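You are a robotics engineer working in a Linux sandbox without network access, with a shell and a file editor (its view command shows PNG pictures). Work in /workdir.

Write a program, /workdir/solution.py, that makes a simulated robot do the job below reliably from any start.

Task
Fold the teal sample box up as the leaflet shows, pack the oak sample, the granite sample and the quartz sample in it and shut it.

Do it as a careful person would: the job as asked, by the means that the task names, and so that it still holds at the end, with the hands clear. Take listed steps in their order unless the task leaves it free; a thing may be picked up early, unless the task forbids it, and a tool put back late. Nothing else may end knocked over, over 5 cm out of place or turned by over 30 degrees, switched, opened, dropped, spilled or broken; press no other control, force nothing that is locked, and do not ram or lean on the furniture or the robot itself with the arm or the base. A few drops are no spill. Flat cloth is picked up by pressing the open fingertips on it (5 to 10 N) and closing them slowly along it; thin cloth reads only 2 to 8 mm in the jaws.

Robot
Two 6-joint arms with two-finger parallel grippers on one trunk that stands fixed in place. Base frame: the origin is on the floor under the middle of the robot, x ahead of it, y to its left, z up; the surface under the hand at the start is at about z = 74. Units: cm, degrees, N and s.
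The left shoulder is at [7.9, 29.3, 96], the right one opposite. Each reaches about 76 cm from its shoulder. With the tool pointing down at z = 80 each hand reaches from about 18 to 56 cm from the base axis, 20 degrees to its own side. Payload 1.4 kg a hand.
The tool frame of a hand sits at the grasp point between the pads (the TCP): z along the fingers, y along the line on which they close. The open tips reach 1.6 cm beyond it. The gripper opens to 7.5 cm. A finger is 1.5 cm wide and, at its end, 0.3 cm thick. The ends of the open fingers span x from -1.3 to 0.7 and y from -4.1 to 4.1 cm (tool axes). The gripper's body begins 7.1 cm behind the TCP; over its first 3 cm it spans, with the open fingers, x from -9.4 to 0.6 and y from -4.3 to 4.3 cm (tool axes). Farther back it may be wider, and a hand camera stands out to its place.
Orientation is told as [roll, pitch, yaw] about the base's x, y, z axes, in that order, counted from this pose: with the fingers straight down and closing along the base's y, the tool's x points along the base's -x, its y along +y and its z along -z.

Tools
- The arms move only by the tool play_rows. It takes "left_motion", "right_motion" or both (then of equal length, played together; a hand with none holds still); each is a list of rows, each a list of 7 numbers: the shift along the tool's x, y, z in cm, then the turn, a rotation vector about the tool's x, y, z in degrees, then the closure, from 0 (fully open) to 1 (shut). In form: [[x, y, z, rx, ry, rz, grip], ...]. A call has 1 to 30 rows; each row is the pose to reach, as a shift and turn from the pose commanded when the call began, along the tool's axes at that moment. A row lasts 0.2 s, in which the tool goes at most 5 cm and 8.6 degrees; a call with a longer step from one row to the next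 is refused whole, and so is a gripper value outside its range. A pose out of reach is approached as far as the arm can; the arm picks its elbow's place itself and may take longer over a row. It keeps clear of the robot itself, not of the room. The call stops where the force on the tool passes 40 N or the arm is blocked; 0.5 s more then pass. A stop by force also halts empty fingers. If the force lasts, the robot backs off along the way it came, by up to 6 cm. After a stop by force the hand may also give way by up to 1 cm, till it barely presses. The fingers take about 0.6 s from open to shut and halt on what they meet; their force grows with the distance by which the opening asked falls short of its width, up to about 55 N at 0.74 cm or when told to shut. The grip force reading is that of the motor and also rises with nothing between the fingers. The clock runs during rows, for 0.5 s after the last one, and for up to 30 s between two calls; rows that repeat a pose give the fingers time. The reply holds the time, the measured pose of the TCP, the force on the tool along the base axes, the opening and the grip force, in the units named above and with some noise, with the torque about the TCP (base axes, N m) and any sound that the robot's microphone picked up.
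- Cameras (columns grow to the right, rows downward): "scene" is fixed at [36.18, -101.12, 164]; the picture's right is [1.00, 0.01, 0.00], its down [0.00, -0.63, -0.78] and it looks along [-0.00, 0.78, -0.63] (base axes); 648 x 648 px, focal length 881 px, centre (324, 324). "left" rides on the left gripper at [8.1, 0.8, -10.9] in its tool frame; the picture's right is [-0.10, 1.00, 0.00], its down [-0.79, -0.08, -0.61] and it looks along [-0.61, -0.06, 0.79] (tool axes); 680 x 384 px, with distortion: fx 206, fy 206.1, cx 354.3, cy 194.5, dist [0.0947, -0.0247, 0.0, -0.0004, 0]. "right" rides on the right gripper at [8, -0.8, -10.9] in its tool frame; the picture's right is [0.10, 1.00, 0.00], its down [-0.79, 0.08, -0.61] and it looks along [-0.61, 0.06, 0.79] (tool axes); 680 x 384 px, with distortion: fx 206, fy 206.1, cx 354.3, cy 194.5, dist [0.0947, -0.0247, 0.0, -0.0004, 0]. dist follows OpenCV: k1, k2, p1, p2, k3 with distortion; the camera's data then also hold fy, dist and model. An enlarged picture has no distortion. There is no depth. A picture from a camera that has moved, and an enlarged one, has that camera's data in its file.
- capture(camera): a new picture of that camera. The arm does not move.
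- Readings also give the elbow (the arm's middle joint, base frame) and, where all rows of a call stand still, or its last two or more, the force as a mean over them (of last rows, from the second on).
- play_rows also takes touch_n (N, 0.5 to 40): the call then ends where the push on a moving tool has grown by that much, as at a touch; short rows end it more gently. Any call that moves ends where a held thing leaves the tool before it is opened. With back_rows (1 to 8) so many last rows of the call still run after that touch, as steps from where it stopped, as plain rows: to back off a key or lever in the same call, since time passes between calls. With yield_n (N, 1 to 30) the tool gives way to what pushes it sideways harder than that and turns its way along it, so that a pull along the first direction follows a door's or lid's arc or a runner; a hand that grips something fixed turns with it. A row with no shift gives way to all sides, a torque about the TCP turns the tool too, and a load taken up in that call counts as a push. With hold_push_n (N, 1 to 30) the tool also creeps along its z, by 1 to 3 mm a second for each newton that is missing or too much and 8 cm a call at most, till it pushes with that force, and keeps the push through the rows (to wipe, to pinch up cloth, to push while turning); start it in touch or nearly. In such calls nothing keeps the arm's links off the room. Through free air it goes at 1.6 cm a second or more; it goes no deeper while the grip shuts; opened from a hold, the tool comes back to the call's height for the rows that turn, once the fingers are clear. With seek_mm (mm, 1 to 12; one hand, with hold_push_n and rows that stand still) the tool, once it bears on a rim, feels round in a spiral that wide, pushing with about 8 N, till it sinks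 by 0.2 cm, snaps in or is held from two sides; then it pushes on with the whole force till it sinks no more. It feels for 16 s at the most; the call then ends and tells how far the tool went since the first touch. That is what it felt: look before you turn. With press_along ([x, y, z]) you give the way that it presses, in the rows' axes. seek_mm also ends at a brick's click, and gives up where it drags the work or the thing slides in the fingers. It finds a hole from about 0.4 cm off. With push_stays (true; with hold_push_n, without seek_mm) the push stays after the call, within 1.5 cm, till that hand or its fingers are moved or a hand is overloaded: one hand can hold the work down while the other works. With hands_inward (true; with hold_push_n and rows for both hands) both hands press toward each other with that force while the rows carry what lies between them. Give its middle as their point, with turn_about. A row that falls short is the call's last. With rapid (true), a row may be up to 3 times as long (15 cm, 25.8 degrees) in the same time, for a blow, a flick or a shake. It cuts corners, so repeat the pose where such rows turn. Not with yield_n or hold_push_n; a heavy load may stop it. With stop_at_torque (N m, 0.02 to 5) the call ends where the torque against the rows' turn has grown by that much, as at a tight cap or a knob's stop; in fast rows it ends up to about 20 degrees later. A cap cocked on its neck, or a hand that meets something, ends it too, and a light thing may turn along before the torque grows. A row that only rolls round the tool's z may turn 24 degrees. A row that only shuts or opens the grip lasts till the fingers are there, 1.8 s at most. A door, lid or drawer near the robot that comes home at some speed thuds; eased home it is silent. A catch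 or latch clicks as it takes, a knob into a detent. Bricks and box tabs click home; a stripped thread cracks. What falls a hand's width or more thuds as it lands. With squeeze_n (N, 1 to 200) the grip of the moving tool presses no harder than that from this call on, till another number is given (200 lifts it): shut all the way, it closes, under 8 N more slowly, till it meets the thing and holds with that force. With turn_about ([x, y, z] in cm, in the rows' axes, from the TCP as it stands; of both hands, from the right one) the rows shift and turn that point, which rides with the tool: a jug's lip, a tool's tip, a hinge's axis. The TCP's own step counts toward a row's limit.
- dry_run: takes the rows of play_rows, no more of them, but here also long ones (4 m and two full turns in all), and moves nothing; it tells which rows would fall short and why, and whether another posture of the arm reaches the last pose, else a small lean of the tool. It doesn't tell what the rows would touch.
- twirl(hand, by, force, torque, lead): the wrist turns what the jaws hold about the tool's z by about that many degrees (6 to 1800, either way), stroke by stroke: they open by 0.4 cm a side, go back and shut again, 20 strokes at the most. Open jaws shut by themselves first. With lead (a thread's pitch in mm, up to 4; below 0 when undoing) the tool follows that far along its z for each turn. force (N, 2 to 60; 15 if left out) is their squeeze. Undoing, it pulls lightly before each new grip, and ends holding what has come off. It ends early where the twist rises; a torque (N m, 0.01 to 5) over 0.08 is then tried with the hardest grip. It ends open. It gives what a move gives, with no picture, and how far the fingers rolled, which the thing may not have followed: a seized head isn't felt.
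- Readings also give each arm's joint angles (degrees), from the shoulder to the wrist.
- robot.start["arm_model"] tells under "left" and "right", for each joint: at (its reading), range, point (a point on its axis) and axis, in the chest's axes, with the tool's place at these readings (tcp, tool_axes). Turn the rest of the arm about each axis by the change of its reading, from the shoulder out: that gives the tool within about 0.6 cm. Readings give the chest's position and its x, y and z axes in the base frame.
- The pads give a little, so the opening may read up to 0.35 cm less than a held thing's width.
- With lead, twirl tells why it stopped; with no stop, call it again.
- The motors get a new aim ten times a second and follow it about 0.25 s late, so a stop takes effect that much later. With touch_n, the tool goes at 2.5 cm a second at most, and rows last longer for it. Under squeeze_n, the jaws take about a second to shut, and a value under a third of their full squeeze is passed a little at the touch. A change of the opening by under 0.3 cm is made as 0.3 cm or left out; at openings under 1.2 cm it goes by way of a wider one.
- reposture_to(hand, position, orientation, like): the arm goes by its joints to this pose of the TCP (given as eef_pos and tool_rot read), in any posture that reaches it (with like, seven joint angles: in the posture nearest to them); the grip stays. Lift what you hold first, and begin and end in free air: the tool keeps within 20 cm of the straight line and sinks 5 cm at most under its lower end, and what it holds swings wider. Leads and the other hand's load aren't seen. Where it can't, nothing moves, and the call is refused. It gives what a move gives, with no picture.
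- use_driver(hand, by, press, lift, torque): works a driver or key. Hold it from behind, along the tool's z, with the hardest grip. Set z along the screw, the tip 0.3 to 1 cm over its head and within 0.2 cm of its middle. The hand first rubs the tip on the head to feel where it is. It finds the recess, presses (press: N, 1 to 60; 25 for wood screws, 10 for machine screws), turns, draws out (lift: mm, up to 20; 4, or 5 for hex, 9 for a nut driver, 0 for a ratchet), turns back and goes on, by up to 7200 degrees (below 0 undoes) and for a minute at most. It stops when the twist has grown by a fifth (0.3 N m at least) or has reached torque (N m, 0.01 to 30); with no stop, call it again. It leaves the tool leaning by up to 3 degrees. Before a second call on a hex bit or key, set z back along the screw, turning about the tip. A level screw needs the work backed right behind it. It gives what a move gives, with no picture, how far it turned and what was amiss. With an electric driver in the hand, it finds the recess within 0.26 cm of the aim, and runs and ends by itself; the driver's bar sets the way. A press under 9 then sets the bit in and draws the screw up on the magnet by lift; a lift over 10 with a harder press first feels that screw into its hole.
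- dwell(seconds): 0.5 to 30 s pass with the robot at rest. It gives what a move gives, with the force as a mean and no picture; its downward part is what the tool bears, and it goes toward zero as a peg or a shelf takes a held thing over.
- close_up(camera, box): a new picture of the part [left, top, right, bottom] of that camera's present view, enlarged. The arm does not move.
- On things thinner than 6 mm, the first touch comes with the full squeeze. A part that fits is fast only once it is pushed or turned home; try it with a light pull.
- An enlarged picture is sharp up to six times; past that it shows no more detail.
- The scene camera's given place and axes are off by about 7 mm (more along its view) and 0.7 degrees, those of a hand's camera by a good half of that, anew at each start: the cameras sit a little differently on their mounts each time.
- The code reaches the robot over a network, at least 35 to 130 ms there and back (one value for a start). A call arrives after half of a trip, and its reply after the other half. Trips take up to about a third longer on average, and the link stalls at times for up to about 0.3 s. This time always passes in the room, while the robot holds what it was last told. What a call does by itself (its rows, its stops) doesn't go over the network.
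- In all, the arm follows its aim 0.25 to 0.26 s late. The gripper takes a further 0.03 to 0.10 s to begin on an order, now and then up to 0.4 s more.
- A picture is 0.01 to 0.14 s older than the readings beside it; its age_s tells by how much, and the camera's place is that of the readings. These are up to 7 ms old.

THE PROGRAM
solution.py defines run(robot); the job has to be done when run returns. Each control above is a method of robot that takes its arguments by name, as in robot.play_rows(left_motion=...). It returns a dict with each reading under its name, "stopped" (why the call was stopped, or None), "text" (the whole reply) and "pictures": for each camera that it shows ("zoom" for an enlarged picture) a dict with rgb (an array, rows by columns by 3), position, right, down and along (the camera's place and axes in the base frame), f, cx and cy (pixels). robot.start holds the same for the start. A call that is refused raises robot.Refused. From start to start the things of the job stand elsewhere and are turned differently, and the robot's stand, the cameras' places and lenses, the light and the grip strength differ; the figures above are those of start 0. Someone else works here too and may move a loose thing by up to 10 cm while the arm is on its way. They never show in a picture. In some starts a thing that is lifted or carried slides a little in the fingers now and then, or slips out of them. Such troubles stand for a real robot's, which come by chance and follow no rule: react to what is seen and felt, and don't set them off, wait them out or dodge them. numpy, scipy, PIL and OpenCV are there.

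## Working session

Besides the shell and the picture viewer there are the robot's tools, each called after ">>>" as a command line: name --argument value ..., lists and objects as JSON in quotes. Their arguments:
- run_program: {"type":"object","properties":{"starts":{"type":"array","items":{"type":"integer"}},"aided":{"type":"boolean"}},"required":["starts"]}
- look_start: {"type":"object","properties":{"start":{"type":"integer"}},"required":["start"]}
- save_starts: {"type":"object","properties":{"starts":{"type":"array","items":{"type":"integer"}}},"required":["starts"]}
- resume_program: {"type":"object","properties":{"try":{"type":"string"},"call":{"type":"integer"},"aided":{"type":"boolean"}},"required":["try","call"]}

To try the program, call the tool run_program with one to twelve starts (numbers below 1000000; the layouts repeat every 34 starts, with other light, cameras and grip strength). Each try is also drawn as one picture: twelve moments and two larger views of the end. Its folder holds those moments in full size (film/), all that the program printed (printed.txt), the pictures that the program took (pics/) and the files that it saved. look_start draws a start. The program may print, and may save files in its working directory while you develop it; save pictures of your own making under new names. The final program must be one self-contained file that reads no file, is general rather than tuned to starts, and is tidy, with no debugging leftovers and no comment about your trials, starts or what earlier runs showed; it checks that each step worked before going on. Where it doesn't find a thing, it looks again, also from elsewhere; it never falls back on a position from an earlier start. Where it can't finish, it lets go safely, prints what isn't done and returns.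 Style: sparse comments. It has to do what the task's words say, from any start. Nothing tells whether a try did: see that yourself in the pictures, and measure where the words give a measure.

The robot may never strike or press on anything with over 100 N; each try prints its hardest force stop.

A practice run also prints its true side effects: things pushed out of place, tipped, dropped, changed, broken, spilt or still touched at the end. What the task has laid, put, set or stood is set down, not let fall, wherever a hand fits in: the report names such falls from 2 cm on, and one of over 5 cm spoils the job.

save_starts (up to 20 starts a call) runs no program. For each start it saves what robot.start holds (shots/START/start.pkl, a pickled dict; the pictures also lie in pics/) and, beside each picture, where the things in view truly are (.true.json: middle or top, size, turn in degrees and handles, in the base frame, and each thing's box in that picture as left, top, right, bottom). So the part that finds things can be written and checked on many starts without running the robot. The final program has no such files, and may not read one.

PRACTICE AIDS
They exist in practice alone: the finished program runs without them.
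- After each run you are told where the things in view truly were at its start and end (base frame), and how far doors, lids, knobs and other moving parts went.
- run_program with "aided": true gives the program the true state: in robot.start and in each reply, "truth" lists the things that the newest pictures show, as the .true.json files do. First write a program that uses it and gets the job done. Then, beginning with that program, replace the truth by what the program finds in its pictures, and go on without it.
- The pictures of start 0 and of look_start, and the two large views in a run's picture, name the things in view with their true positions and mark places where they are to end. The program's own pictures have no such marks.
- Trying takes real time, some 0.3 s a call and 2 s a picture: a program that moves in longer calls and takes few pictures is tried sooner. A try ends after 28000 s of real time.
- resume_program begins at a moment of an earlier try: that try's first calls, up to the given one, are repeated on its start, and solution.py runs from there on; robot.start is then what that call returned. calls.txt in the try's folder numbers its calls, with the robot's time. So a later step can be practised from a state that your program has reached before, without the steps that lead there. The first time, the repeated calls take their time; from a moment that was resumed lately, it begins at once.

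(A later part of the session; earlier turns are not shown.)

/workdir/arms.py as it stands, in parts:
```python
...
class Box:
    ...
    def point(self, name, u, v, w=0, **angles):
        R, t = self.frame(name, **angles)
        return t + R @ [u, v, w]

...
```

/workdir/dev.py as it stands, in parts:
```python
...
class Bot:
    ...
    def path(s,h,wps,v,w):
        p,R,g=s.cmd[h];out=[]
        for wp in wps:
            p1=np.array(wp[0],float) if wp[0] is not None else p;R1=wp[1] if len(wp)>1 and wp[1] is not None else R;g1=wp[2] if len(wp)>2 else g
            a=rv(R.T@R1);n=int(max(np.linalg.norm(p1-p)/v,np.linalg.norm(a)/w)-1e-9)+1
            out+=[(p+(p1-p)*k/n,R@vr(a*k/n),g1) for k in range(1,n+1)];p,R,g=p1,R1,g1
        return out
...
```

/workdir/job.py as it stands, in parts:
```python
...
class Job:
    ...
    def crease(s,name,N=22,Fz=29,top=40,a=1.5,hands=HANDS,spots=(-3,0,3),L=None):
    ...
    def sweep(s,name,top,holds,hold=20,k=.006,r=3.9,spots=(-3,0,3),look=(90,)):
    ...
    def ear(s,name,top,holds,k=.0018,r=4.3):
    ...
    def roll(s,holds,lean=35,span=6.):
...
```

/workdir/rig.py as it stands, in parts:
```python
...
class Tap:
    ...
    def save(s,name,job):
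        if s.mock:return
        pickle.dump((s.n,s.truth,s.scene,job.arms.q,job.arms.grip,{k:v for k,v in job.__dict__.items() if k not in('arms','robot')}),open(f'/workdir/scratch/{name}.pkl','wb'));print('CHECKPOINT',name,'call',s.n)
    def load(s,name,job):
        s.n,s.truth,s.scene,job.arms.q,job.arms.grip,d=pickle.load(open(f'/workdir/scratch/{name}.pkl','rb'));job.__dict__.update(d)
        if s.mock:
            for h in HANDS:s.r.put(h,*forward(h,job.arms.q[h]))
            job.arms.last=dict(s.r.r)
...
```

```bash
cd /workdir; cat job.py rig.py solution.py
```

```text
from rig import *
class Job:
    def __init__(s,robot):
        s.robot=robot;s.arms=Arms(robot);s.box=Box(0,0,0);"teal sample box" in robot.truth and robot.fill(s.box);s.things=[]
    def slabs(s,skip=(),**k):return s.box.slabs(skip,**k)+s.things
    def go(s,h,q,grip=None,**k):
        g=s.arms.grip[h] if grip is None else grip
        return s.arms.play({h:s.arms.route(h,q,s.slabs(),g)},g,**k)
    def park(s,h):s.go(h,park(h),rest=0)
    def crease(s,name,N=22,Fz=29,top=40,a=1.5,hands=HANDS,spots=(-3,0,3),L=None):
        A=s.arms;H,e,n,m=s.box.crease(name);L=L or PANELS[name][3];nu=np.degrees(np.arctan2(n[1],n[0]))
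        th=np.linspace(0,top,6);roll=lambda a:np.degrees(np.arctan2(L*sind(th),a+L*cosd(th)))
        plans=[]
        for h in hands:
            for flip in(1,-1):
                phis=np.arange(-25,26,5.);R0=turn(n,phis)@turn(Z,nu-90*flip)@DOWN
                for x in spots:
                    P=H+e*x-n*a+Z*CARD/2
                    st=Stroke(h,turn(e,roll(a))@R0[:,None],[P]*6,[0,0,-Fz],[0,-flip*3.3,1.6],.1,np.abs(phis)/25+abs(x)/10,s.slabs())
                    plans.append((st.score,h,flip,P,st,phis[st.choice]))
        _,h,flip,P,st,phi=max(plans,key=lambda p:p[0]);print('crease',name,h,'flip',flip,'phi',phi,'margin %.1f'%st.margin)
        R0=st.R[0];cx=0 if abs(phi)<3 else .6*np.sign(-R0[2,0]);inner=lambda w:np.array([cx,-flip*(w/2+.1),1.6])
        s.park(OTHER[h]);r=-2.
        s.go(h,reach(h,P+Z*1.2,turn(e,r)@R0,inner(7.5)),0,squeeze_n=N)
        for i in range(6):
            A.play({h:[loaded(h,reach(h,P,turn(e,r)@R0,inner(7.5)),P+n*1.5,[0,0,-Fz])]},speed=.8)
            d=np.array(A.last[h+'_ft_torque'])@e/A.force(h)[2]*100
            if abs(d+2.3)<.8 or s.robot.mock:break
            r+=np.clip((d+2.3)*.8,-3,3)
        tell(A,h,'cop %.1f r %.1f'%(d,r))
        A.jaws(h,1,8,squeeze_n=N);tell(A,h,'clamp')
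        w=A.width(h) if not s.robot.mock else a+L;P=A.tip(h,inner(w));R=A.pose(h)[1] if not s.robot.mock else R0;a=w-L
        if s.robot.mock:P=plans[0][3]*0+H-n*a
        span=np.hypot(L*sind(th),a+L*cosd(th))
        q=[loaded(h,reach(h,P,turn(e,t)@R,inner(sp)),P,[0,0,-Fz]) for t,sp in zip(roll(a),span)]
        A.play({h:q[1:]},rest=0);tell(A,h,'rolled');s.robot.sync(s.box)
        A.play({h:[A.measured(h)]},rest=0);A.jaws(h,0)
        p,R=forward(h,A.q[h]);A.play({h:[inverse(h,p+Z*4+n*.5,R)]},rest=0);s.park(h);s.robot.sync(s.box)
    def pair(s,R,paths,F,cost,skip,holds,hold,moved=(),hands=HANDS,**kw):
        plans=[];RH=leaning([0,15,30,42],30)
        for h in hands:
            for c,pts in paths:
                f=Stroke(h,R,pts,F,cost=cost+c,slabs=s.slabs(skip),**kw)
                if f.margin<-.5:continue
                line=np.asarray(F)[np.argmax(norm(np.asarray(F)[:,:2]))];line=np.cross(line,Z)/norm(line[:2])
                for P in holds:
                    o=Stroke(OTHER[h],RH,[P],[0,0,-hold],cost=tilt_of(RH)/50+abs((P-pts[len(pts)//2])@line)/8,slabs=s.slabs()+list(moved),avoid=f.swept)
                    plans.append((f.score+o.score,f,o,P,pts))
        _,f,o,P,pts=max(plans,key=lambda p:p[0]);h,g=f.hand,o.hand;A=s.arms
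        print(' pair',h,pts[0],to_rpy(f.R[0]).round(0),'margin %.1f'%f.margin,'holder',P,to_rpy(o.R[0]).round(0),'%.1f'%o.margin)
        s.go(g,reach(g,P+Z*1.2,o.R[0]),1,squeeze_n=200,rest=0);A.play({g:o.command},speed=1);tell(A,g,'hold')
        s.held=g,reach(g,P+Z*2,o.R[0])
        return f,pts
    def free(s):
        g,q=s.held;s.arms.play({g:[q]},rest=0);s.park(OTHER[g]);s.park(g);s.robot.sync(s.box)
    def moment(s,th,t0,k):return 100*k*np.maximum(np.minimum(th-t0,16+.365*(th-16)),0)
    def sweep(s,name,top,holds,hold=20,k=.006,r=3.9,spots=(-3,0,3),look=(90,)):
        A=s.arms;H,e,n,m=s.box.crease(name);L=PANELS[name][3];t0=s.box.angle[name];r=min(r,L-1)
        th=np.array([t0,*[t for t in(30,45,60,75,90,105,120,135,150,165) if t0+5<t<top-5],top]);d=np.outer(cosd(th),n)+np.outer(sind(th),m);nrm=np.outer(sind(th),n)-np.outer(cosd(th),m)
        tips=np.where((th<90)[:,None],d*L-Z*(L-r)+n*.5,d*r+nrm*.45);tips[0,2]=-.1;tips[:,2]=np.maximum(tips[:,2],-.1)
        gam=np.interp(th,[0,60,90,120,150,180],[10,10,-10,-50,-78,-90]);M=s.moment(th,t0,k)*np.interp(th,[120,150],[1,1.6])
        F=(M/np.where(th<90,L,r)/sind(th+gam))[:,None]*(np.outer(sind(gam),m)-np.outer(cosd(gam),n))
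        tips=np.vstack([tips[0]+n*1.3,tips]);F=np.vstack([[0,0,0],F]);th=np.r_[t0,th]
        R=leaning([0,8,16,24]);lean=-np.degrees(np.arcsin(R[:,:,2]@n));ok=(R[:,:,0]@n<.25)&(lean>-3);R,lean=R[ok],lean[ok]
        kids=[name]+[c for c in PANELS if PANELS[c][0]==name];print('sweep',name)
        f,pts=s.pair(R,[(abs(x)/10,H+e*x+tips) for x in spots],F,np.abs(lean-14)/20+tilt_of(R)/50,kids,holds,hold,s.slabs(**{name:top}));h=f.hand
        s.go(h,reach(h,pts[0]+Z*1.5,f.R[0]),1,squeeze_n=200);lag=A.tip(h)-pts[0]-Z*1.5
        A.play({h:[reach(h,pts[0]-Z*.3,f.R[0])]},speed=1);tell(A,h,'down')
        i=1
        for t in (*look,top):
            j=np.searchsorted(th,t,'right')
            if j>i:
                A.play({h:f.command[i:j]},speed=1.5);i=j;tell(A,h,'%d want %s %s'%(th[j-1],pts[j-1],-F[j-1]));s.robot.sync(s.box)
        if s.robot.mock:s.box.angle[name]=.635*(top-16)
        back=[reach(h,pts[j]+Z*(j<len(th)-1)*.5,f.R[0]) for j in range(len(th)-1,0,-1) if th[j]>=85]
        A.play({h:back+[reach(h,pts[0]-n*(L-1)+Z*7,f.R[0])]},speed=2,rest=0);s.free()
    def ear(s,name,top,holds,k=.0018,r=4.3):
        A=s.arms;H,e,n,m=s.box.crease(name);t0=s.box.angle[name];th=np.r_[t0-20,np.linspace(t0,top,8)]
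        d=np.outer(cosd(th),n)+np.outer(sind(th),m);nrm=np.outer(sind(th),n)-np.outer(cosd(th),m)
        tips=H+d*r+nrm*.6;tips[:,2]=tips[:,2]+.3;F=-nrm*(s.moment(th,t0,k)/r)[:,None]
        R=leaning([0,10,20]);cost=tilt_of(R)/15+1.5*np.maximum(R[:,:,0]@nrm[-3],0)+(R[:,:,0]@nrm[-3])*.5;print('ear',name)
        f,pts=s.pair(R,[(0,tips)],F,cost,[name,PANELS[name][0]],holds,12);h=f.hand
        s.go(h,f.q[0],1,squeeze_n=200,rest=0);A.play({h:f.command[1:]},speed=1.5);tell(A,h,'want %s %s'%(pts[-1],-F[-1]));s.robot.sync(s.box)
        A.play({h:list(f.q[::-1][:5])+[reach(h,pts[4]+Z*5,f.R[0])]},speed=2,rest=0);s.free()
        if s.robot.mock:s.box.angle[name]=.635*(top-16)
    def shift(s,pose,names=('left side','right side')):
        A=s.arms;plans=[];goal=Box(*pose);goal.angle=s.box.angle
        for name in names:
            if s.box.angle[name]<60:continue
            lean=90-s.box.angle[name];mid=np.array(PANELS[name][1]);out=heading(PANELS[name][2])[:2]
            for h in HANDS:
                for x in(-4,0,4):
                    pts=[b.point(name,*(mid+out*2.2+[0,x])) for b in(s.box,goal)];phis=np.tile(np.arange(-30,31,10.),2);flips=np.repeat([90,-90],7)
                    R=np.stack([turn(e,-lean)@turn(n,phis)@turn(Z,np.degrees(np.arctan2(n[1],n[0]))+flips)@DOWN for _,e,n,_ in(s.box.crease(name),goal.crease(name))],1)
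                    f=Stroke(h,R,pts,grip=.5,cost=np.abs(phis)/30+abs(x-4)/10);plans.append((f.score,f,name))
        _,f,name=max(plans,key=lambda p:p[0]);h=f.hand;print('shift',name,h,'margin %.1f'%f.margin);s.park(OTHER[h])
        s.go(h,f.q[0],.5);A.jaws(h,1,5,squeeze_n=20);tell(A,h,'grip')
        A.play({h:[A.raised(h,f.q[0],.6),A.raised(h,f.q[1],.6),f.q[1]]},speed=2,spin=4);A.jaws(h,.5,2);s.box.pose[:]=pose
        A.play({h:[A.raised(h,f.q[1],5)]},rest=0);s.park(h);s.robot.sync(s.box)
    def roll(s,holds,lean=35,span=6.):
        A=s.arms;H,e,n,m=s.box.crease('front wall');nu=np.degrees(np.arctan2(n[1],n[0]))
        # out, up, force out, force up, opening, lean
        T=np.array([[12,-.1,0,0,0,lean],[9.6,0,-1,0,0,lean],[8.8,2.4,-1,.8,0,lean],[7.1,5.3,-2,.6,0,lean],[4.9,7.3,-2.5,-.3,0,lean],
           [4.9,7.3,-2.5,-.3,span,lean],[2.1,8.4,-2.8,-1.5,span,lean],[-1.2,8,-2.7,-2.8,span,lean],[-3.3,6.8,-2.4,-3.8,span,lean],[-4.1,5.1,-2,-5,span,lean],[-4,4,-1.5,-6,5.4,lean],
           [-3.3,2.8,-1.5,-6,4,25],[-2.3,1.8,-1,-5,2.6,14],[-1.3,1.4,-1,-4,1.5,4],[-.9,1.3,-1,-4,0,-2]])
        pts=H+np.outer(T[:,0],n)+np.outer(T[:,1],m);F=np.outer(T[:,2],n)+np.outer(T[:,3],m);grips=1-T[:,4]/7.5;print('roll');plans=[]
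        phis=np.arange(-30,31,10.);skip=['front wall','wall top','inner wall','left front ear','right front ear']
        for flip in(1,-1):
            R=turn(e,-T[:,5])@(turn(n,phis)@turn(Z,nu-90*flip)@DOWN)[:,None];on=np.c_[0*grips,-flip*np.maximum(T[:,4],1*(T[:,5]<0))/2,0*grips+1.6]
            plans+=[(Stroke(h,R,pts,F,on,.3,np.abs(phis)/20).score,h,R,on) for h in HANDS]
        _,h,R,on=max(plans,key=lambda p:p[0])
        f,pts=s.pair(R,[(0,pts)],F,np.abs(phis)/20,skip,holds,16,hands=[h],on_tool=on,grip=.3)
        s.go(h,A.raised(h,f.q[0],1.5),1,squeeze_n=200,rest=0);A.play({h:[A.raised(h,f.q[0],-.3)]},speed=1);tell(A,h,'down')
        for a,b in((1,5),(5,6),(6,10),(10,12),(12,15)):
            A.play({h:f.command[a:b]},grips[a:b],speed=1 if a!=5 else .8,spin=3,squeeze_n=30);tell(A,h,'pusher %s want %s'%(A.tip(h,on[b-1]),pts[b-1]));s.robot.sync(s.box,13,H)
        s.robot.save('a4',s)
        A.jaws(h,.6);A.play({h:[A.raised(h,f.q[-1],7)]},rest=0);s.free()
"""dev harness: counts calls, keeps truth, checkpoints"""
import pickle,json,numpy as np
from arms import *
from kin import to_rpy
np.set_printoptions(precision=1,suppress=True,linewidth=200)
class Tap:
    def __init__(s,robot):
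        s.mock=type(robot).__name__=='Mock';s.r=robot;s.start=robot.start;s.n=0;s.truth={};s.Refused=getattr(robot,'Refused',Exception)
        s.scene=robot.start.get('pictures',{}).get('scene');s.upd(robot.start)
    def upd(s,r):
        for t in r.get('truth',[]) or []: s.truth[t['name'].replace('teal sample box ','')]=t
    def __getattr__(s,f):
        def call(**kw):
            s.n+=1;r=getattr(s.r,f)(**kw);s.upd(r)
            if f not in('close_up','capture'):
                x=[l[:170] for l in r['text'].split('\n') if l.strip() and not l.startswith(('clock','left_','right_','chest','left joints','right joints','truth','stops so'))]
                if x: print('  !!',s.n,x)
            return r
        return call
    def zoom(s,P,half=20):
        c=s.scene;d=np.array(P)-c['position'];z=d@c['along'];x=c['cx']+c['f']*(d@c['right'])/z;y=c['cy']+c['f']*(d@c['down'])/z
        h=min(half*c['f']/z,323);x=np.clip(x,h,648-h);y=np.clip(y,h,648-h)
        return s.close_up(camera='scene',box=[int(x-h),int(y-h),int(x+h),int(y+h)])
    def sync(s,box,half=24,at=None,tag=''):
        r=s.zoom(box.point('floor',0,5) if at is None else at,half);old=dict(box.angle)
        if s.mock:return
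        s.fill(box);t=s.truth['teal sample box']
        print('  pic',s.n,tag,box.pose,'tilt',t['tilt'],{k:v for k,v in box.angle.items() if abs(v-old[k])>.5})
    def fill(s,box):
        t=s.truth['teal sample box'];box.pose[:]=*t['centre'][:2],t['yaw']
        for k in box.angle:
            if 'now' in s.truth.get(k,{}):box.angle[k]=s.truth[k]['now']
    def save(s,name,job):
        if s.mock:return
        pickle.dump((s.n,s.truth,s.scene,job.arms.q,job.arms.grip,{k:v for k,v in job.__dict__.items() if k not in('arms','robot')}),open(f'/workdir/scratch/{name}.pkl','wb'));print('CHECKPOINT',name,'call',s.n)
    def load(s,name,job):
        s.n,s.truth,s.scene,job.arms.q,job.arms.grip,d=pickle.load(open(f'/workdir/scratch/{name}.pkl','rb'));job.__dict__.update(d)
        if s.mock:
            for h in HANDS:s.r.put(h,*forward(h,job.arms.q[h]))
            job.arms.last=dict(s.r.r)
def tell(a,h,tag=''):
    if a.robot.mock:return
    p,R=a.pose(h);print(a.robot.n,tag,h[0],'tip',a.tip(h),'rpy',to_rpy(R).round(0),'F',a.force(h),'w',a.width(h),a.last[h+'_grasp_force'])
class Mock:
    mock=1
    def __init__(s,n):
        s.start=pickle.load(open(f'/workdir/shots/{n}/start.pkl','rb'))
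        s.start['truth']=[t for c in('scene','left','right') for t in json.load(open(f'/workdir/shots/{n}/pics/000_{c}.true.json'))['things']]
        s.r={k:v for k,v in s.start.items() if k!='truth'};s.r['text']='';s.r['stopped']=None
    def put(s,h,p,R):s.r[h+'_eef_pos']=list(p);s.r[h+'_tool_rot']=list(to_rpy(R))
    def play_rows(s,**kw):
        for h in HANDS:
            m=kw.get(h+'_motion')
            if m:
                p=np.array(s.r[h+'_eef_pos']);R=Rotation.from_euler('xyz',s.r[h+'_tool_rot'],degrees=True).as_matrix()@DOWN
                for row in m:
                    P,Q=p+R@row[:3],R@Rotation.from_rotvec(row[3:6],degrees=True).as_matrix();q=inverse(h,P,Q)
                    if slack(q)<-6.1 or trunk_gap(balls(h,q,row[6]))<0:print('MOCK LIMIT',h,P,np.degrees(q),trunk_gap(balls(h,q,row[6])))
                s.put(h,P,Q)
        r=dict(s.r);r.update({h+'_mean force':[0,0,10.] for h in HANDS});return r
    def __getattr__(s,n):return lambda **k:dict(s.r)
if __name__=='__main__':
    import sys,runpy,time;t=time.time()
    runpy.run_path('solution.py')['run'](Mock(int(sys.argv[1])));print('mock done %.0f s'%(time.time()-t))
import sys;sys.path.insert(0,'/workdir')
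from job import *
def run(robot):
    robot=Tap(robot);j=Job(robot);robot.load('a1',j);b=j.box;A=j.arms
    fl=lambda us,vs:[b.point('floor',u,v,.15) for u in us for v in vs]
    name='right side';H,e,n,m=b.crease(name);r=3.9
    th=np.array([70,90,110,130,145,152,158,164,170]);d=np.outer(cosd(th),n)+np.outer(sind(th),m);nrm=np.outer(sind(th),n)-np.outer(cosd(th),m)
    tips=H+d*r+nrm*.45;F=-np.outer([0,1.5,3.5,4.5,3,2,1,0,0],n)-np.outer([0,0,2,6,12,17,22,27,32],m)
    R=leaning([0,8,16]);R=R[R[:,:,0]@n<.25]
    f,pts=j.pair(R,[(0,tips)],F,tilt_of(R)/50,[name,'right front ear','right back ear'],fl([-6],[0]),12);h=f.hand
    j.go(h,f.q[0],1,rest=0);A.play({h:f.command[1:4]},speed=1.5)
    for i in range(4,9):
        A.play({h:f.command[i:i+1]},speed=1);tell(A,h,'want %s'%pts[i]);robot.sync(b,14,H)
    A.play({h:list(f.q[::-1][1:-1])+[reach(h,pts[0]+Z*5,f.R[0])]},speed=2,rest=0);j.free()
```

```bash
cd /workdir
ls scratch | head -80; ls runs | tail -5; ls runs/032*; cat runs/032*/printed.txt | head -40; ls tools
```

```text
a.png
a0.pkl
a1.pkl
a2.pkl
a3.pkl
a3b.pkl
a4.pkl
blank.png
chk.py
e0.pkl
e1.pkl
e2.pkl
e3.pkl
e4.pkl
f0.pkl
f1.pkl
f2.pkl
f3.pkl
f4.pkl
f5.pkl
feas.py
feas2.py
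fitcol.py
g3.pkl
g5.pkl
g7.pkl
h0.pkl
h1.pkl
h2.pkl
k.py
leaf.png
m0.png
m1.png
m2.png
m3.png
p.py
probes.pkl
q.py
rect.png
st.py
t.py
top.py
028_start2
029_start2
030_start2
031_start2
032_start2
calls.txt
film
film.png
pics
printed.txt
solution.py
 pair left [48.2  3.4 77.7] [-0.  0. 60.] margin 3.6 holder [30.8  2.5 74.3] [-13.  -7.  61.] 2.4
51 hold r tip [30.1  2.2 74.3] rpy [-12.  -6.  60.] F [-0.8 -0.6 12. ] w 0.0 42.5
54 want [43.5  3.2 76.8] l tip [43.7  3.7 76.1] rpy [ 1. -0. 60.] F [ 4.8  0.1 11.4] w 0.0 42.0
  pic 55  [36.8  2.8  3. ] tilt 0 {'right side': 144.1, 'right front ear': -21.3, 'right back ear': -21.3}
56 want [43.2  3.1 76.4] l tip [43.6  3.8 75.9] rpy [ 0. -0. 61.] F [ 2.9  0.9 14.7] w 0.0 42.4
  pic 57  [36.8  2.8  3. ] tilt 0 {'right side': 147.0, 'right front ear': -28.2, 'right back ear': -28.2}
58 want [43.   3.1 76. ] l tip [43.4  3.8 75.4] rpy [ 0. -0. 61.] F [ 1.8  0.6 18.9] w 0.0 42.3
  pic 59  [36.8  2.8  3. ] tilt 0 {'right side': 155.5, 'right front ear': -57.4, 'right back ear': -57.3}
60 want [42.8  3.1 75.7] l tip [43.1  3.9 74.8] rpy [ 0. -1. 61.] F [ 1.5  1.1 24. ] w 0.0 42.0
  pic 61  [36.8  2.8  3. ] tilt 0 {'right side': 161.1, 'right front ear': -78.6, 'right back ear': -78.5}
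62 want [42.7  3.1 75.3] l tip [42.9  4.  74.3] rpy [ 1. -1. 61.] F [ 0.9  1.4 29.2] w 0.0 42.7
  pic 63  [36.8  2.8  3. ] tilt 0 {}
  pic 68  [36.8  2.8  3. ] tilt 0 {'right side': 94.5, 'right front ear': -42.5, 'right back ear': -42.5}
mont.py
rect.py
rel.py
summ.py
```

View /workdir/start0/pics/000_scene.png

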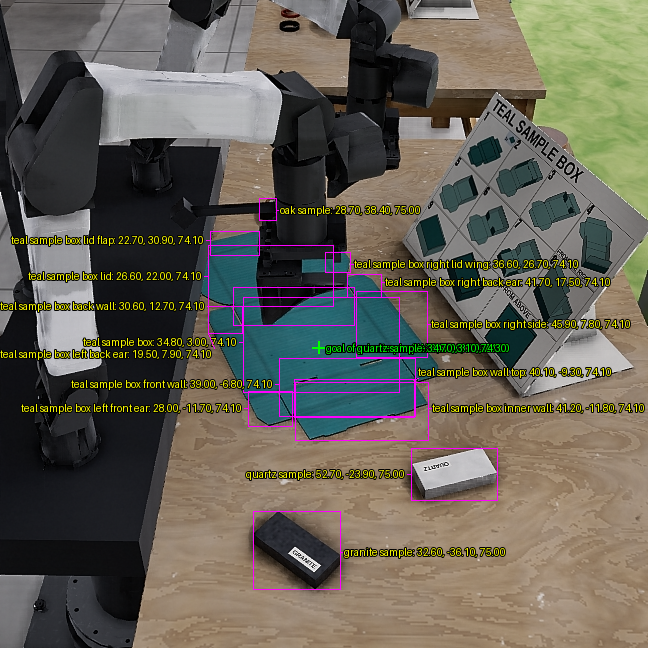

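View /workdir/scratch/leaf.png

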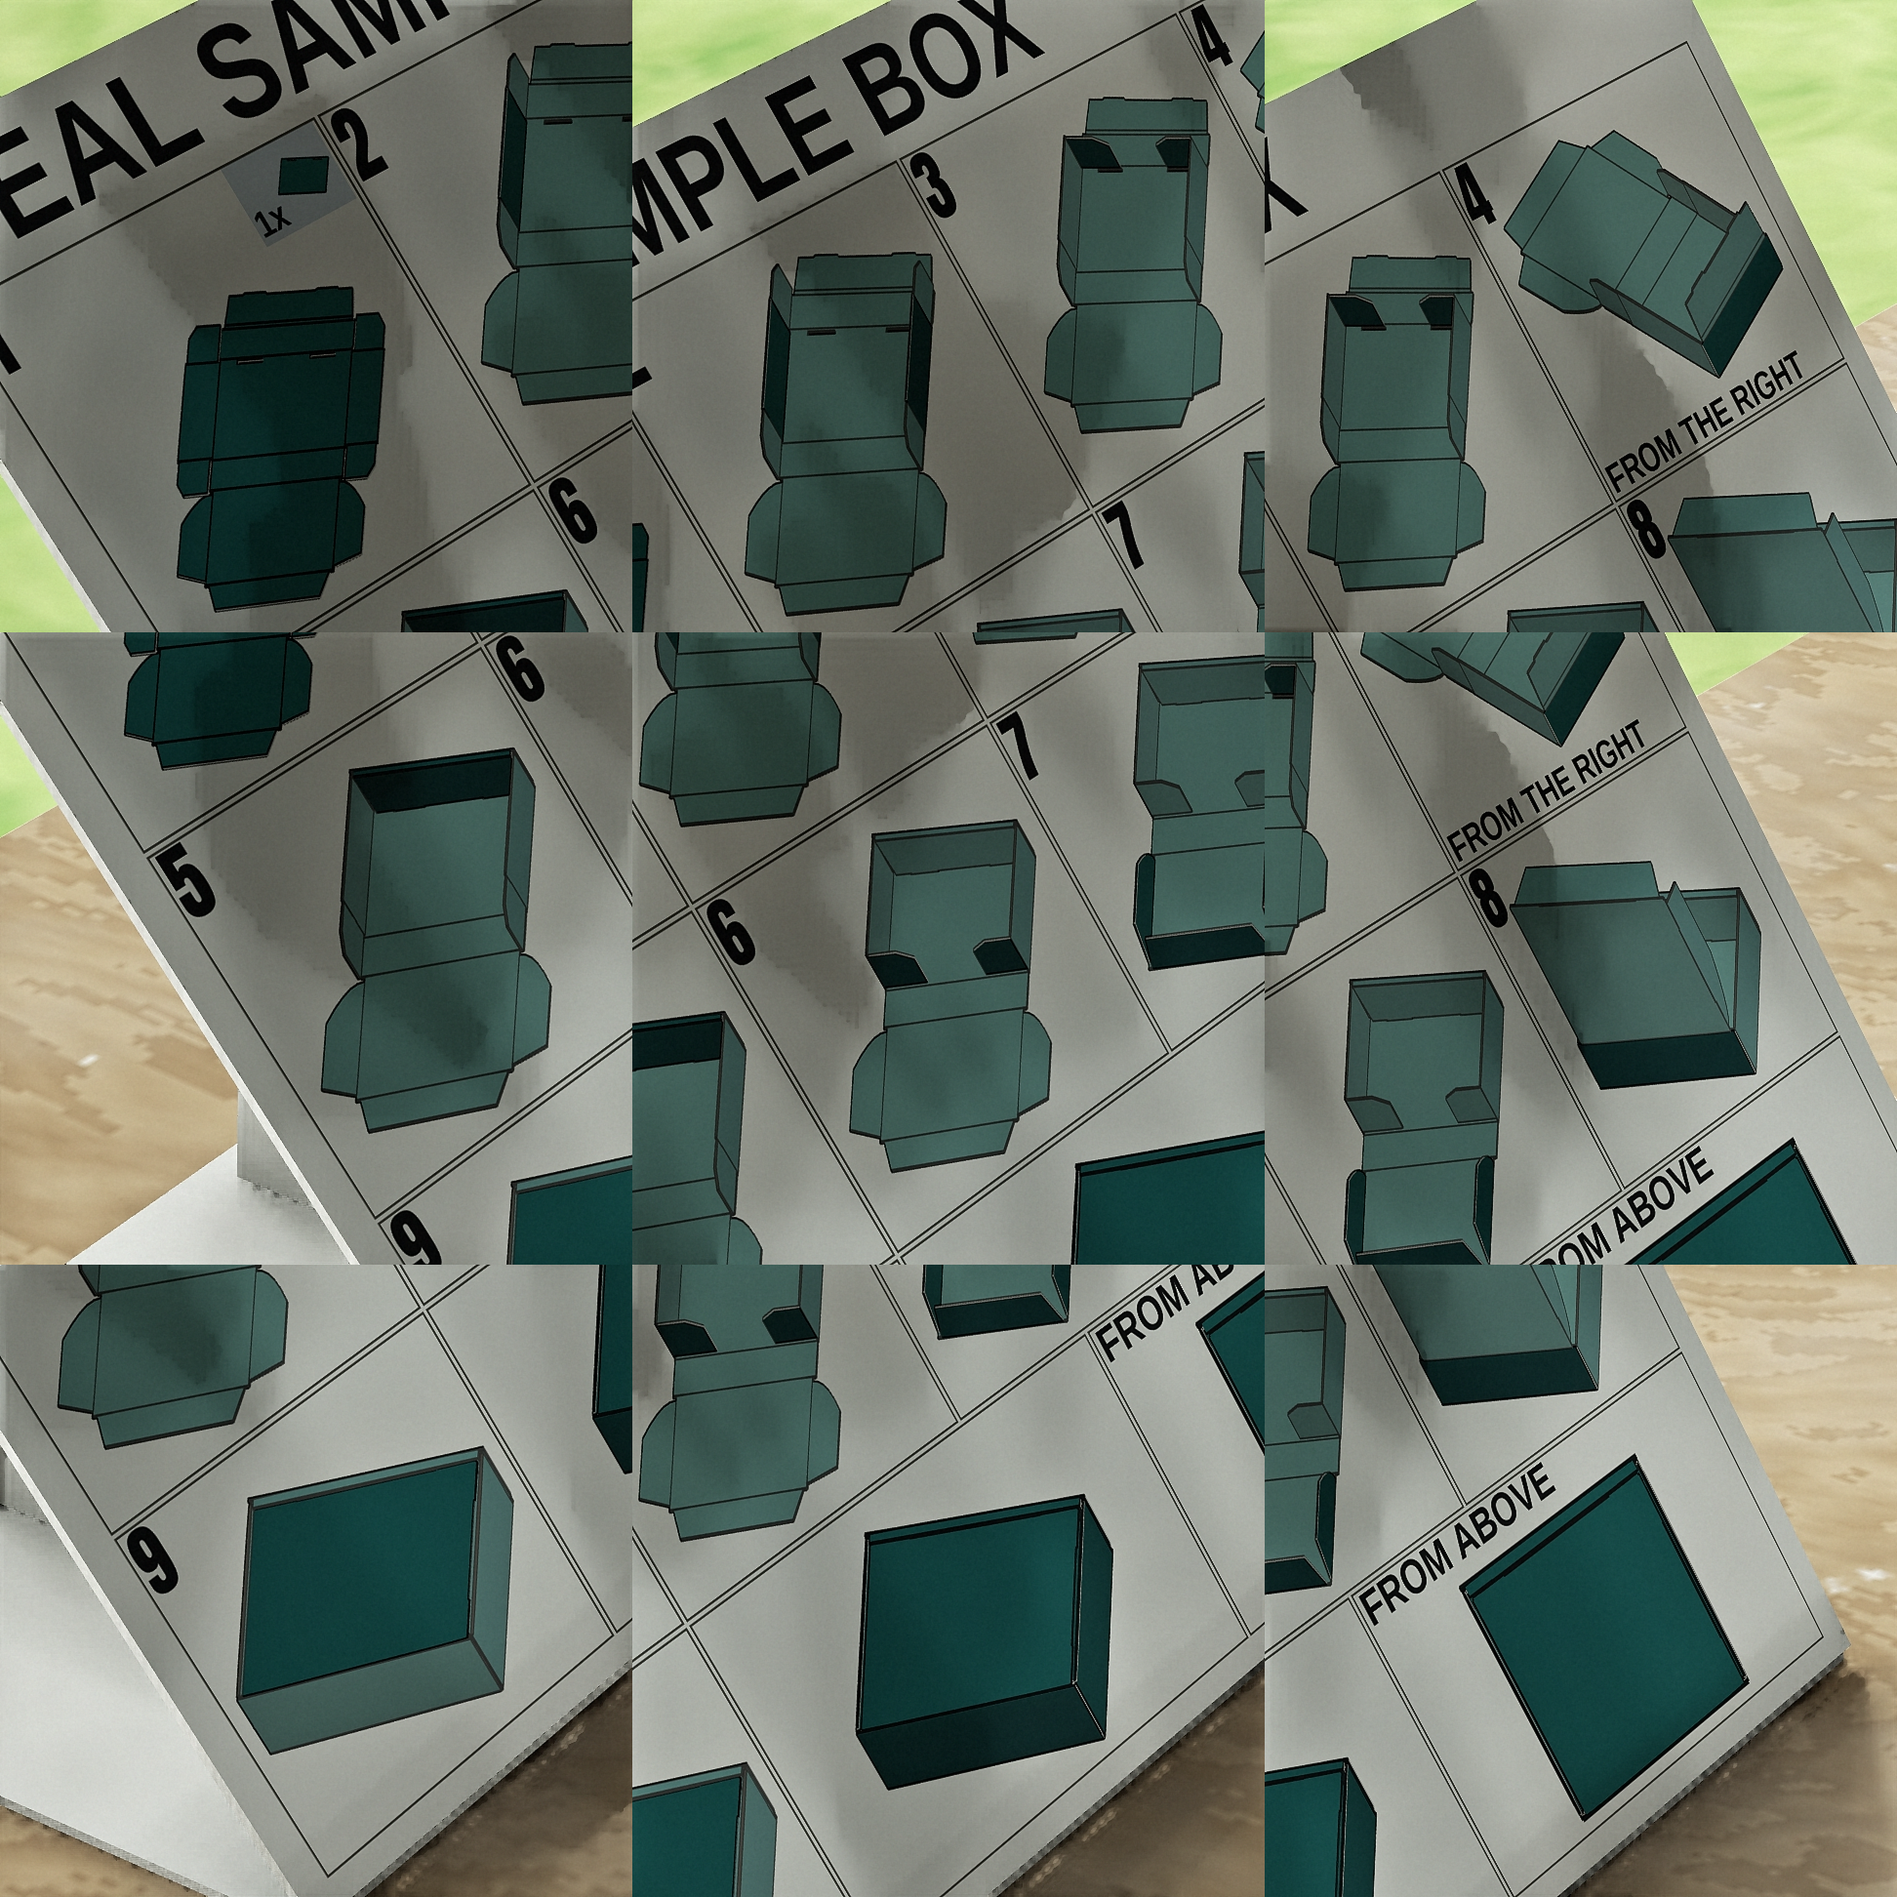

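```bash
cd /workdir; python -c "
import json
d=json.load(open('shots/2/pics/000_scene.true.json'))
print([k for k in d])
for t in d['things']: print(json.dumps(t)[:420])
"; cat runs/031*/printed.txt | head -60
```

```text
['time_s', 'things']
{"name": "teal sample box", "centre": [38.0, 2.9, 74.1], "size": [19.3, 16.3, 0.3], "yaw": 4.0, "tilt": 0, "foot_top_z": [74.0, 74.3], "box": [305, 240, 505, 359]}
{"name": "oak sample", "centre": [39.7, 46.0, 75.0], "size": [10.0, 4.6, 2.0], "yaw": 92.0, "tilt": 0, "foot_top_z": [74.0, 76.0], "box": [102, 472, 213, 583]}
{"name": "teal sample box inside", "top": [37.9, 3.1, 74.3], "size": [16.6, 12.6], "yaw": 4.0}
{"name": "granite sample", "centre": [36.8, -26.3, 75.0], "size": [10.0, 4.6, 2.0], "yaw": 143.0, "tilt": 0, "foot_top_z": [74.0, 76.0], "box": [482, 163, 546, 214]}
{"name": "quartz sample", "centre": [57.8, -21.0, 75.0], "size": [10.0, 4.6, 2.0], "yaw": -96.0, "tilt": 0, "foot_top_z": [74.0, 76.0], "box": [337, 143, 395, 187]}
{"name": "teal sample box left front ear", "centre": [26.6, -8.6, 74.1], "handles": [[27.8, -10.8, 74.1]], "moves": "turns", "axis": [-1.0, -0.07, 0.0], "pivot": [26.4, -5.7, 74.1], "now": -0.0, "shut_open": [90.0, 0.0], "box": [506, 260, 550, 295]}
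{"name": "teal sample box left back ear", "centre": [25.2, 12.6, 74.1], "handles": [[26.0, 14.8, 74.1]], "moves": "turns", "axis": [1.0, 0.07, 0.0], "pivot": [25.3, 9.9, 74.1], "now": 0.0, "shut_open": [90.0, 0.0], "box": [437, 358, 494, 401]}
{"name": "teal sample box back wall", "centre": [37.2, 13.5, 74.1], "moves": "turns", "axis": [1.0, 0.07, 0.0], "pivot": [37.4, 11.1, 74.1], "now": -0.0, "shut_open": [90.0, 0.0], "box": [284, 307, 454, 387]}
{"name": "teal sample box inner wall", "centre": [39.1, -13.2, 74.1], "handles": [[39.2, -14.8, 74.1]], "moves": "turns", "axis": [-1.0, -0.07, 0.0], "pivot": [38.9, -10.8, 74.1], "now": -0.0, "shut_open": [90.0, 0.0], "box": [388, 205, 527, 259]}
{"name": "teal sample box wall top", "centre": [38.9, -10.4, 74.1], "moves": "turns", "axis": [-1.0, -0.07, 0.0], "pivot": [38.9, -10.1, 74.1], "now": -0.0, "shut_open": [90.0, 0.0], "box": [386, 220, 518, 261]}
{"name": "teal sample box front wall", "centre": [38.7, -7.7, 74.1], "moves": "turns", "axis": [-1.0, -0.07, 0.0], "pivot": [38.5, -5.2, 74.1], "now": -0.0, "shut_open": [90.0, 0.0], "box": [367, 222, 519, 283]}
{"name": "teal sample box left side", "centre": [25.9, 2.1, 74.1], "moves": "turns", "axis": [-0.07, 1.0, 0.0], "pivot": [28.3, 2.3, 74.1], "now": 0.0, "shut_open": [90.0, 0.0], "box": [455, 284, 541, 373]}
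{"name": "teal sample box left lid wing", "centre": [25.4, 23.2, 74.1], "handles": [[24.0, 24.2, 74.1]], "moves": "turns", "axis": [-0.07, 1.0, 0.0], "pivot": [27.3, 23.0, 74.1], "now": 0.0, "shut_open": [90.0, 0.0], "box": [370, 388, 448, 482]}
{"name": "teal sample box lid", "centre": [36.5, 23.6, 74.1], "moves": "turns", "axis": [1.0, 0.07, 0.0], "pivot": [37.1, 16.0, 74.1], "now": 0.0, "shut_open": [90.0, 0.0], "box": [211, 331, 432, 482]}
{"name": "teal sample box right back ear", "centre": [49.3, 14.3, 74.1], "handles": [[48.7, 16.4, 74.1]], "moves": "turns", "axis": [1.0, 0.07, 0.0], "pivot": [49.6, 11.6, 74.1], "now": 0.0, "shut_open": [90.0, 0.0], "box": [256, 294, 304, 332]}
{"name": "teal sample box right lid wing", "centre": [47.6, 24.7, 74.1], "handles": [[48.9, 25.9, 74.1]], "moves": "turns", "axis": [0.07, -1.0, 0.0], "pivot": [45.7, 24.3, 74.1], "now": 0.0, "shut_open": [90.0, 0.0], "box": [193, 332, 284, 409]}
crease wall top right flip -1 phi 15.0 margin 2.3
93 cop -1.6 r -2.0 r tip [ 38.9 -14.8  73.8] rpy [ -0. -12.   3.] F [-0.4 -0.8 24.5] w 7.47 0.0
94 clamp r tip [ 39.  -14.5  73.9] rpy [  0. -12.   3.] F [-1.1 -0.7 24.8] w 5.39 14.7
95 rolled r tip [ 39.4 -13.1  76.5] rpy [-52.  -7.  13.] F [ 2.3 -1.5 25. ] w 4.62 13.5
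  pic 96  [40.1  2.1  3. ] tilt 0 {'wall top': 2.0, 'inner wall': 51.9}
  !! 97 ['stopped in row 3 (right hand): the held thing left the tool; the commanded pose is now the measured one']
  pic 101  [40.1  2.2  3. ] tilt 0 {'wall top': -0.0, 'inner wall': 23.4}
CHECKPOINT a3b call 101
roll
 pair right [ 41.2 -17.9  74.1] [35. -0.  3.] margin 2.3 holder [39.8  8.2 74.3] [-0.  0. 60.] 2.8
103 hold l tip [39.1  8.9 73.9] rpy [ 2. -1. 59.] F [-1.3  1.3 17.3] w 0.0 37.8
105 down r tip [ 41.5 -18.1  74.2] rpy [34. -0.  3.] F [-0.1 -0.3  0.6] w 0.0 42.2
106 pusher [ 40.7 -11.   80.5] want [ 40.8 -10.8  81.5] r tip [ 40.7 -11.   80.5] rpy [35.  0.  3.] F [ 0.4 -2.  -1.7] w 0.0 42.6
  pic 107  [40.1  2.2  3. ] tilt 1 {'front wall': 34.9, 'wall top': 8.3, 'inner wall': 38.3, 'back wall': 0.6}
108 pusher [ 41.  -10.4  81.8] want [ 40.8 -10.8  81.5] r tip [ 41.1 -12.9  80.1] rpy [35. -0.  3.] F [-0.8 -1.4  0.4] w 6.01 0.0
  pic 109  [40.1  2.2  3. ] tilt 0 {'front wall': 43.1, 'wall top': 7.6, 'inner wall': 37.0, 'back wall': 0.0}
110 pusher [40.  -1.9 80.1] want [40.3 -1.8 79.2] r tip [40.2 -4.3 78.3] rpy [36.  0.  3.] F [-1.2 -2.6  6.6] w 6.04 0.9
  pic 111  [40.1  2.2  3. ] tilt 0 {'left side': 70.9, 'left front ear': 115.7, 'right front ear': 118.0, 'front wall': 97.6, 'wall top': 14.1, 'inner wall': 51.8}
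112 pusher [40.1 -2.3 79.7] want [40.4 -2.6 77. ] r tip [40.1 -4.  78.8] rpy [30.  2.  3.] F [-2.1 -6.9 15.1] w 4.03 2.6
  pic 113  [40.1  2.2  3. ] tilt 0 {'left side': 71.7, 'right side': 71.2, 'left front ear': 118.1, 'right front ear': 119.0, 'wall top': 14.7, 'inner wall': 56.2}
114 pusher [40.4 -3.8 79.4] want [40.5 -5.  75.5] r tip [40.4 -4.3 79.4] rpy [2. 0. 3.] F [-2.  -2.4 17.7] w 0.0 41.8
  pic 115  [40.1  2.2  3. ] tilt 0 {'left side': 69.3, 'right side': 69.9, 'left front ear': 146.6, 'right front ear': 148.6, 'front wall': 104.3, 'wall top': 18.2, 'inner wall': 53.3}
CHECKPOINT a4 call 115
  pic 121  [40.1  2.5  3. ] tilt 0 {'left side': 65.9, 'right side': 66.3, 'left front ear': 81.8, 'right front ear': 83.6, 'front wall': 58.7, 'wall top': 5.9, 'inner wall': 31.0}
```

```bash
cd /workdir; python - <<'E'
s=open('job.py').read()
s=s.replace("def sweep(s,name,top,holds,hold=20,k=.006,r=3.9,spots=(-3,0,3),look=(90,)):","def sweep(s,name,top,holds,hold=20,k=.006,r=3.9,spots=(-3,0,3),look=(),more=(1,1.6,2.4)):")
s=s.replace("np.interp(th,[120,150],[1,1.6])","np.interp(th,[120,150,160],more)")
s=s.replace("(30,45,60,75,90,105,120,135,150,165)","(30,45,60,75,90,105,120,135,150)")
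open('job.py','w').write(s)
E
cat runs/030*/solution.py; cat runs/031*/solution.py; cat runs/030*/printed.txt
```

```text
import sys;sys.path.insert(0,'/workdir')
from job import *
def run(robot):
    robot=Tap(robot);j=Job(robot);robot.load('a1',j);b=j.box
    fl=lambda us,vs:[b.point('floor',u,v,.15) for u in us for v in vs]
    j.shift((40.5,2.8,3))
    j.sweep('left side',146,fl((6,3),(-4,0,4)))
    robot.save('a2',j)
    for e in('left front ear','right front ear'):j.ear(e,146,fl((-5,0,5),(0,5,11)))
    robot.save('a3',j)
import sys;sys.path.insert(0,'/workdir')
from job import *
def run(robot):
    robot=Tap(robot);j=Job(robot);robot.load('a3',j);b=j.box
    fl=lambda us,vs:[b.point('floor',u,v,.15) for u in us for v in vs]
    j.crease('wall top',top=52,a=.9,L=5.48,spots=(-1,1),N=18,Fz=25)
    robot.save('a3b',j)
    j.roll(fl((-4,0,4),(6,11)))
shift right side left margin 2.8
52 grip l tip [46.7  7.4 76.8] rpy [ -9. -20. -84.] F [-0.9  0.5  0.8] w 0.25 22.6
  pic 57  [40.1  2.6  3. ] tilt 0 {}
sweep left side
 pair right [24.1  1.8 74.1] [-0.  0. 80.] margin 1.7 holder [42.9  6.8 74.3] [16. 26. 94.] 1.8
59 hold l tip [42.7  7.9 73.8] rpy [16. 22. 93.] F [-1.6  1.8 21.1] w 0.0 38.0
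61 down r tip [24.2  2.1 74.4] rpy [-0. -1. 79.] F [-0.   0.3  0.6] w 0.0 42.2
62 90 want [30.   2.1 78.1] [-6.6 -0.3  1.2] r tip [31.4  2.3 77.9] rpy [-3. -1. 80.] F [-4.1 -1.8 -1.6] w 0.0 42.8
  pic 63  [40.1  2.6  3. ] tilt 0 {'left side': 100.4}
64 146 want [33.4  2.3 76.7] [-4.2 -0.2 15. ] r tip [33.8  2.4 76.4] rpy [-1. -1. 80.] F [-4.6 -1.5 12.1] w 0.0 42.4
  pic 65  [40.1  2.5  3. ] tilt 0 {'left side': 142.3, 'left front ear': -16.2, 'left back ear': -16.1}
  pic 70  [40.1  2.5  3. ] tilt 0 {'left side': 75.6, 'left front ear': -3.6, 'left back ear': -3.6}
CHECKPOINT a2 call 70
ear left front ear
 pair right [28.2 -9.6 76.3] [ -0.   0. -60.] margin 3.6 holder [35.1  2.2 74.3] [-27. -14. -27.] 1.9
72 hold l tip [34.7  3.3 74. ] rpy [-24. -13. -27.] F [-0.2  2.  13.4] w 0.0 37.9
74 want [32.9 -2.5 77.6] [ 2.2 -1.4  0.5] r tip [32.1 -2.2 78.1] rpy [ -0.   1. -59.] F [0.7 0.1 0.2] w 0.0 42.4
  pic 75  [40.1  2.5  3. ] tilt 0 {'left side': 65.2, 'left front ear': 152.0}
  pic 80  [40.1  2.5  3. ] tilt 0 {'left front ear': 79.7}
ear right front ear
 pair right [53.1 -8.2 76.6] [  0.   0. -80.] margin 2.0 holder [40.1  2.5 74.3] [  15.   -0. -120.] 2.4
82 hold l tip [39.   3.1 74.2] rpy [  12.   -1. -120.] F [-1.4  1.  13.3] w 0.0 37.6
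84 want [47.5 -1.7 77.4] [-2.1 -1.6  0.3] r tip [49.4 -0.9 78.4] rpy [  4.   1. -80.] F [-2.1 -1.7  0.6] w 0.0 41.9
  pic 85  [40.1  2.5  3. ] tilt 0 {'right side': 69.3, 'right front ear': 155.6}
  pic 90  [40.1  2.5  3. ] tilt 0 {'right side': 71.0, 'right front ear': 82.4}
CHECKPOINT a3 call 90
```

```bash
cd /workdir; python - <<'E'
s=open('job.py').read()
s=s.replace("tips[0,2]=-.1;tips[:,2]","tips[0,2]=-.1 if t0<55 else tips[0,2];tips[:,2]")
open('job.py','w').write(s)
E
cat > solution.py <<'E'
import sys;sys.path.insert(0,'/workdir')
from job import *
def run(robot):
    robot=Tap(robot);j=Job(robot);robot.load('a2',j);b=j.box
    fl=lambda us,vs:[b.point('floor',u,v,.15) for u in us for v in vs]
    j.sweep('left side',160,fl((6,3),(-4,0,4)),hold=14)
    j.sweep('right side',160,fl((-6,-3),(-4,0,4)),hold=14)
    robot.save('b2',j)
    for e in('left front ear','right front ear'):j.ear(e,146,fl((-5,0,5),(0,5,11)))
    robot.save('b3',j)
    j.crease('wall top',top=52,a=.9,L=5.48,spots=(-1,1),N=18,Fz=25)
    robot.save('b3b',j)
    j.roll(fl((-4,0,4),(6,11)))
E
sed -i "s/s.robot.save('a4',s)/s.robot.save('b4',s)/" job.py; python rig.py 2
```

```text
sweep left side
 pair right [27.4  1.8 77.9] [-12. -10.  81.] margin 2.7 holder [43.1  2.7 74.3] [16. 26. 94.] 2.0
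sweep right side
 pair left [52.3  3.1 78. ] [-1.  8. 80.] margin 2.8 holder [34.1  2.2 74.3] [ 15.   0. -60.] 2.2
ear left front ear
 pair right [28.9 -9.6 77. ] [  0.   0. -60.] margin 4.2 holder [34.8  7.2 74.3] [-15.  -0.  -0.] 2.1
ear right front ear
 pair right [52.7 -8.3 77. ] [  0.   0. -80.] margin 1.9 holder [40.1  2.5 74.3] [  15.   -0. -120.] 2.2
crease wall top right flip -1 phi 15.0 margin 1.3
roll
 pair right [ 41.2 -17.6  74.1] [35. -0.  3.] margin 2.3 holder [39.8  8.5 74.3] [-0.  0. 60.] 2.8
mock done 6 s
```

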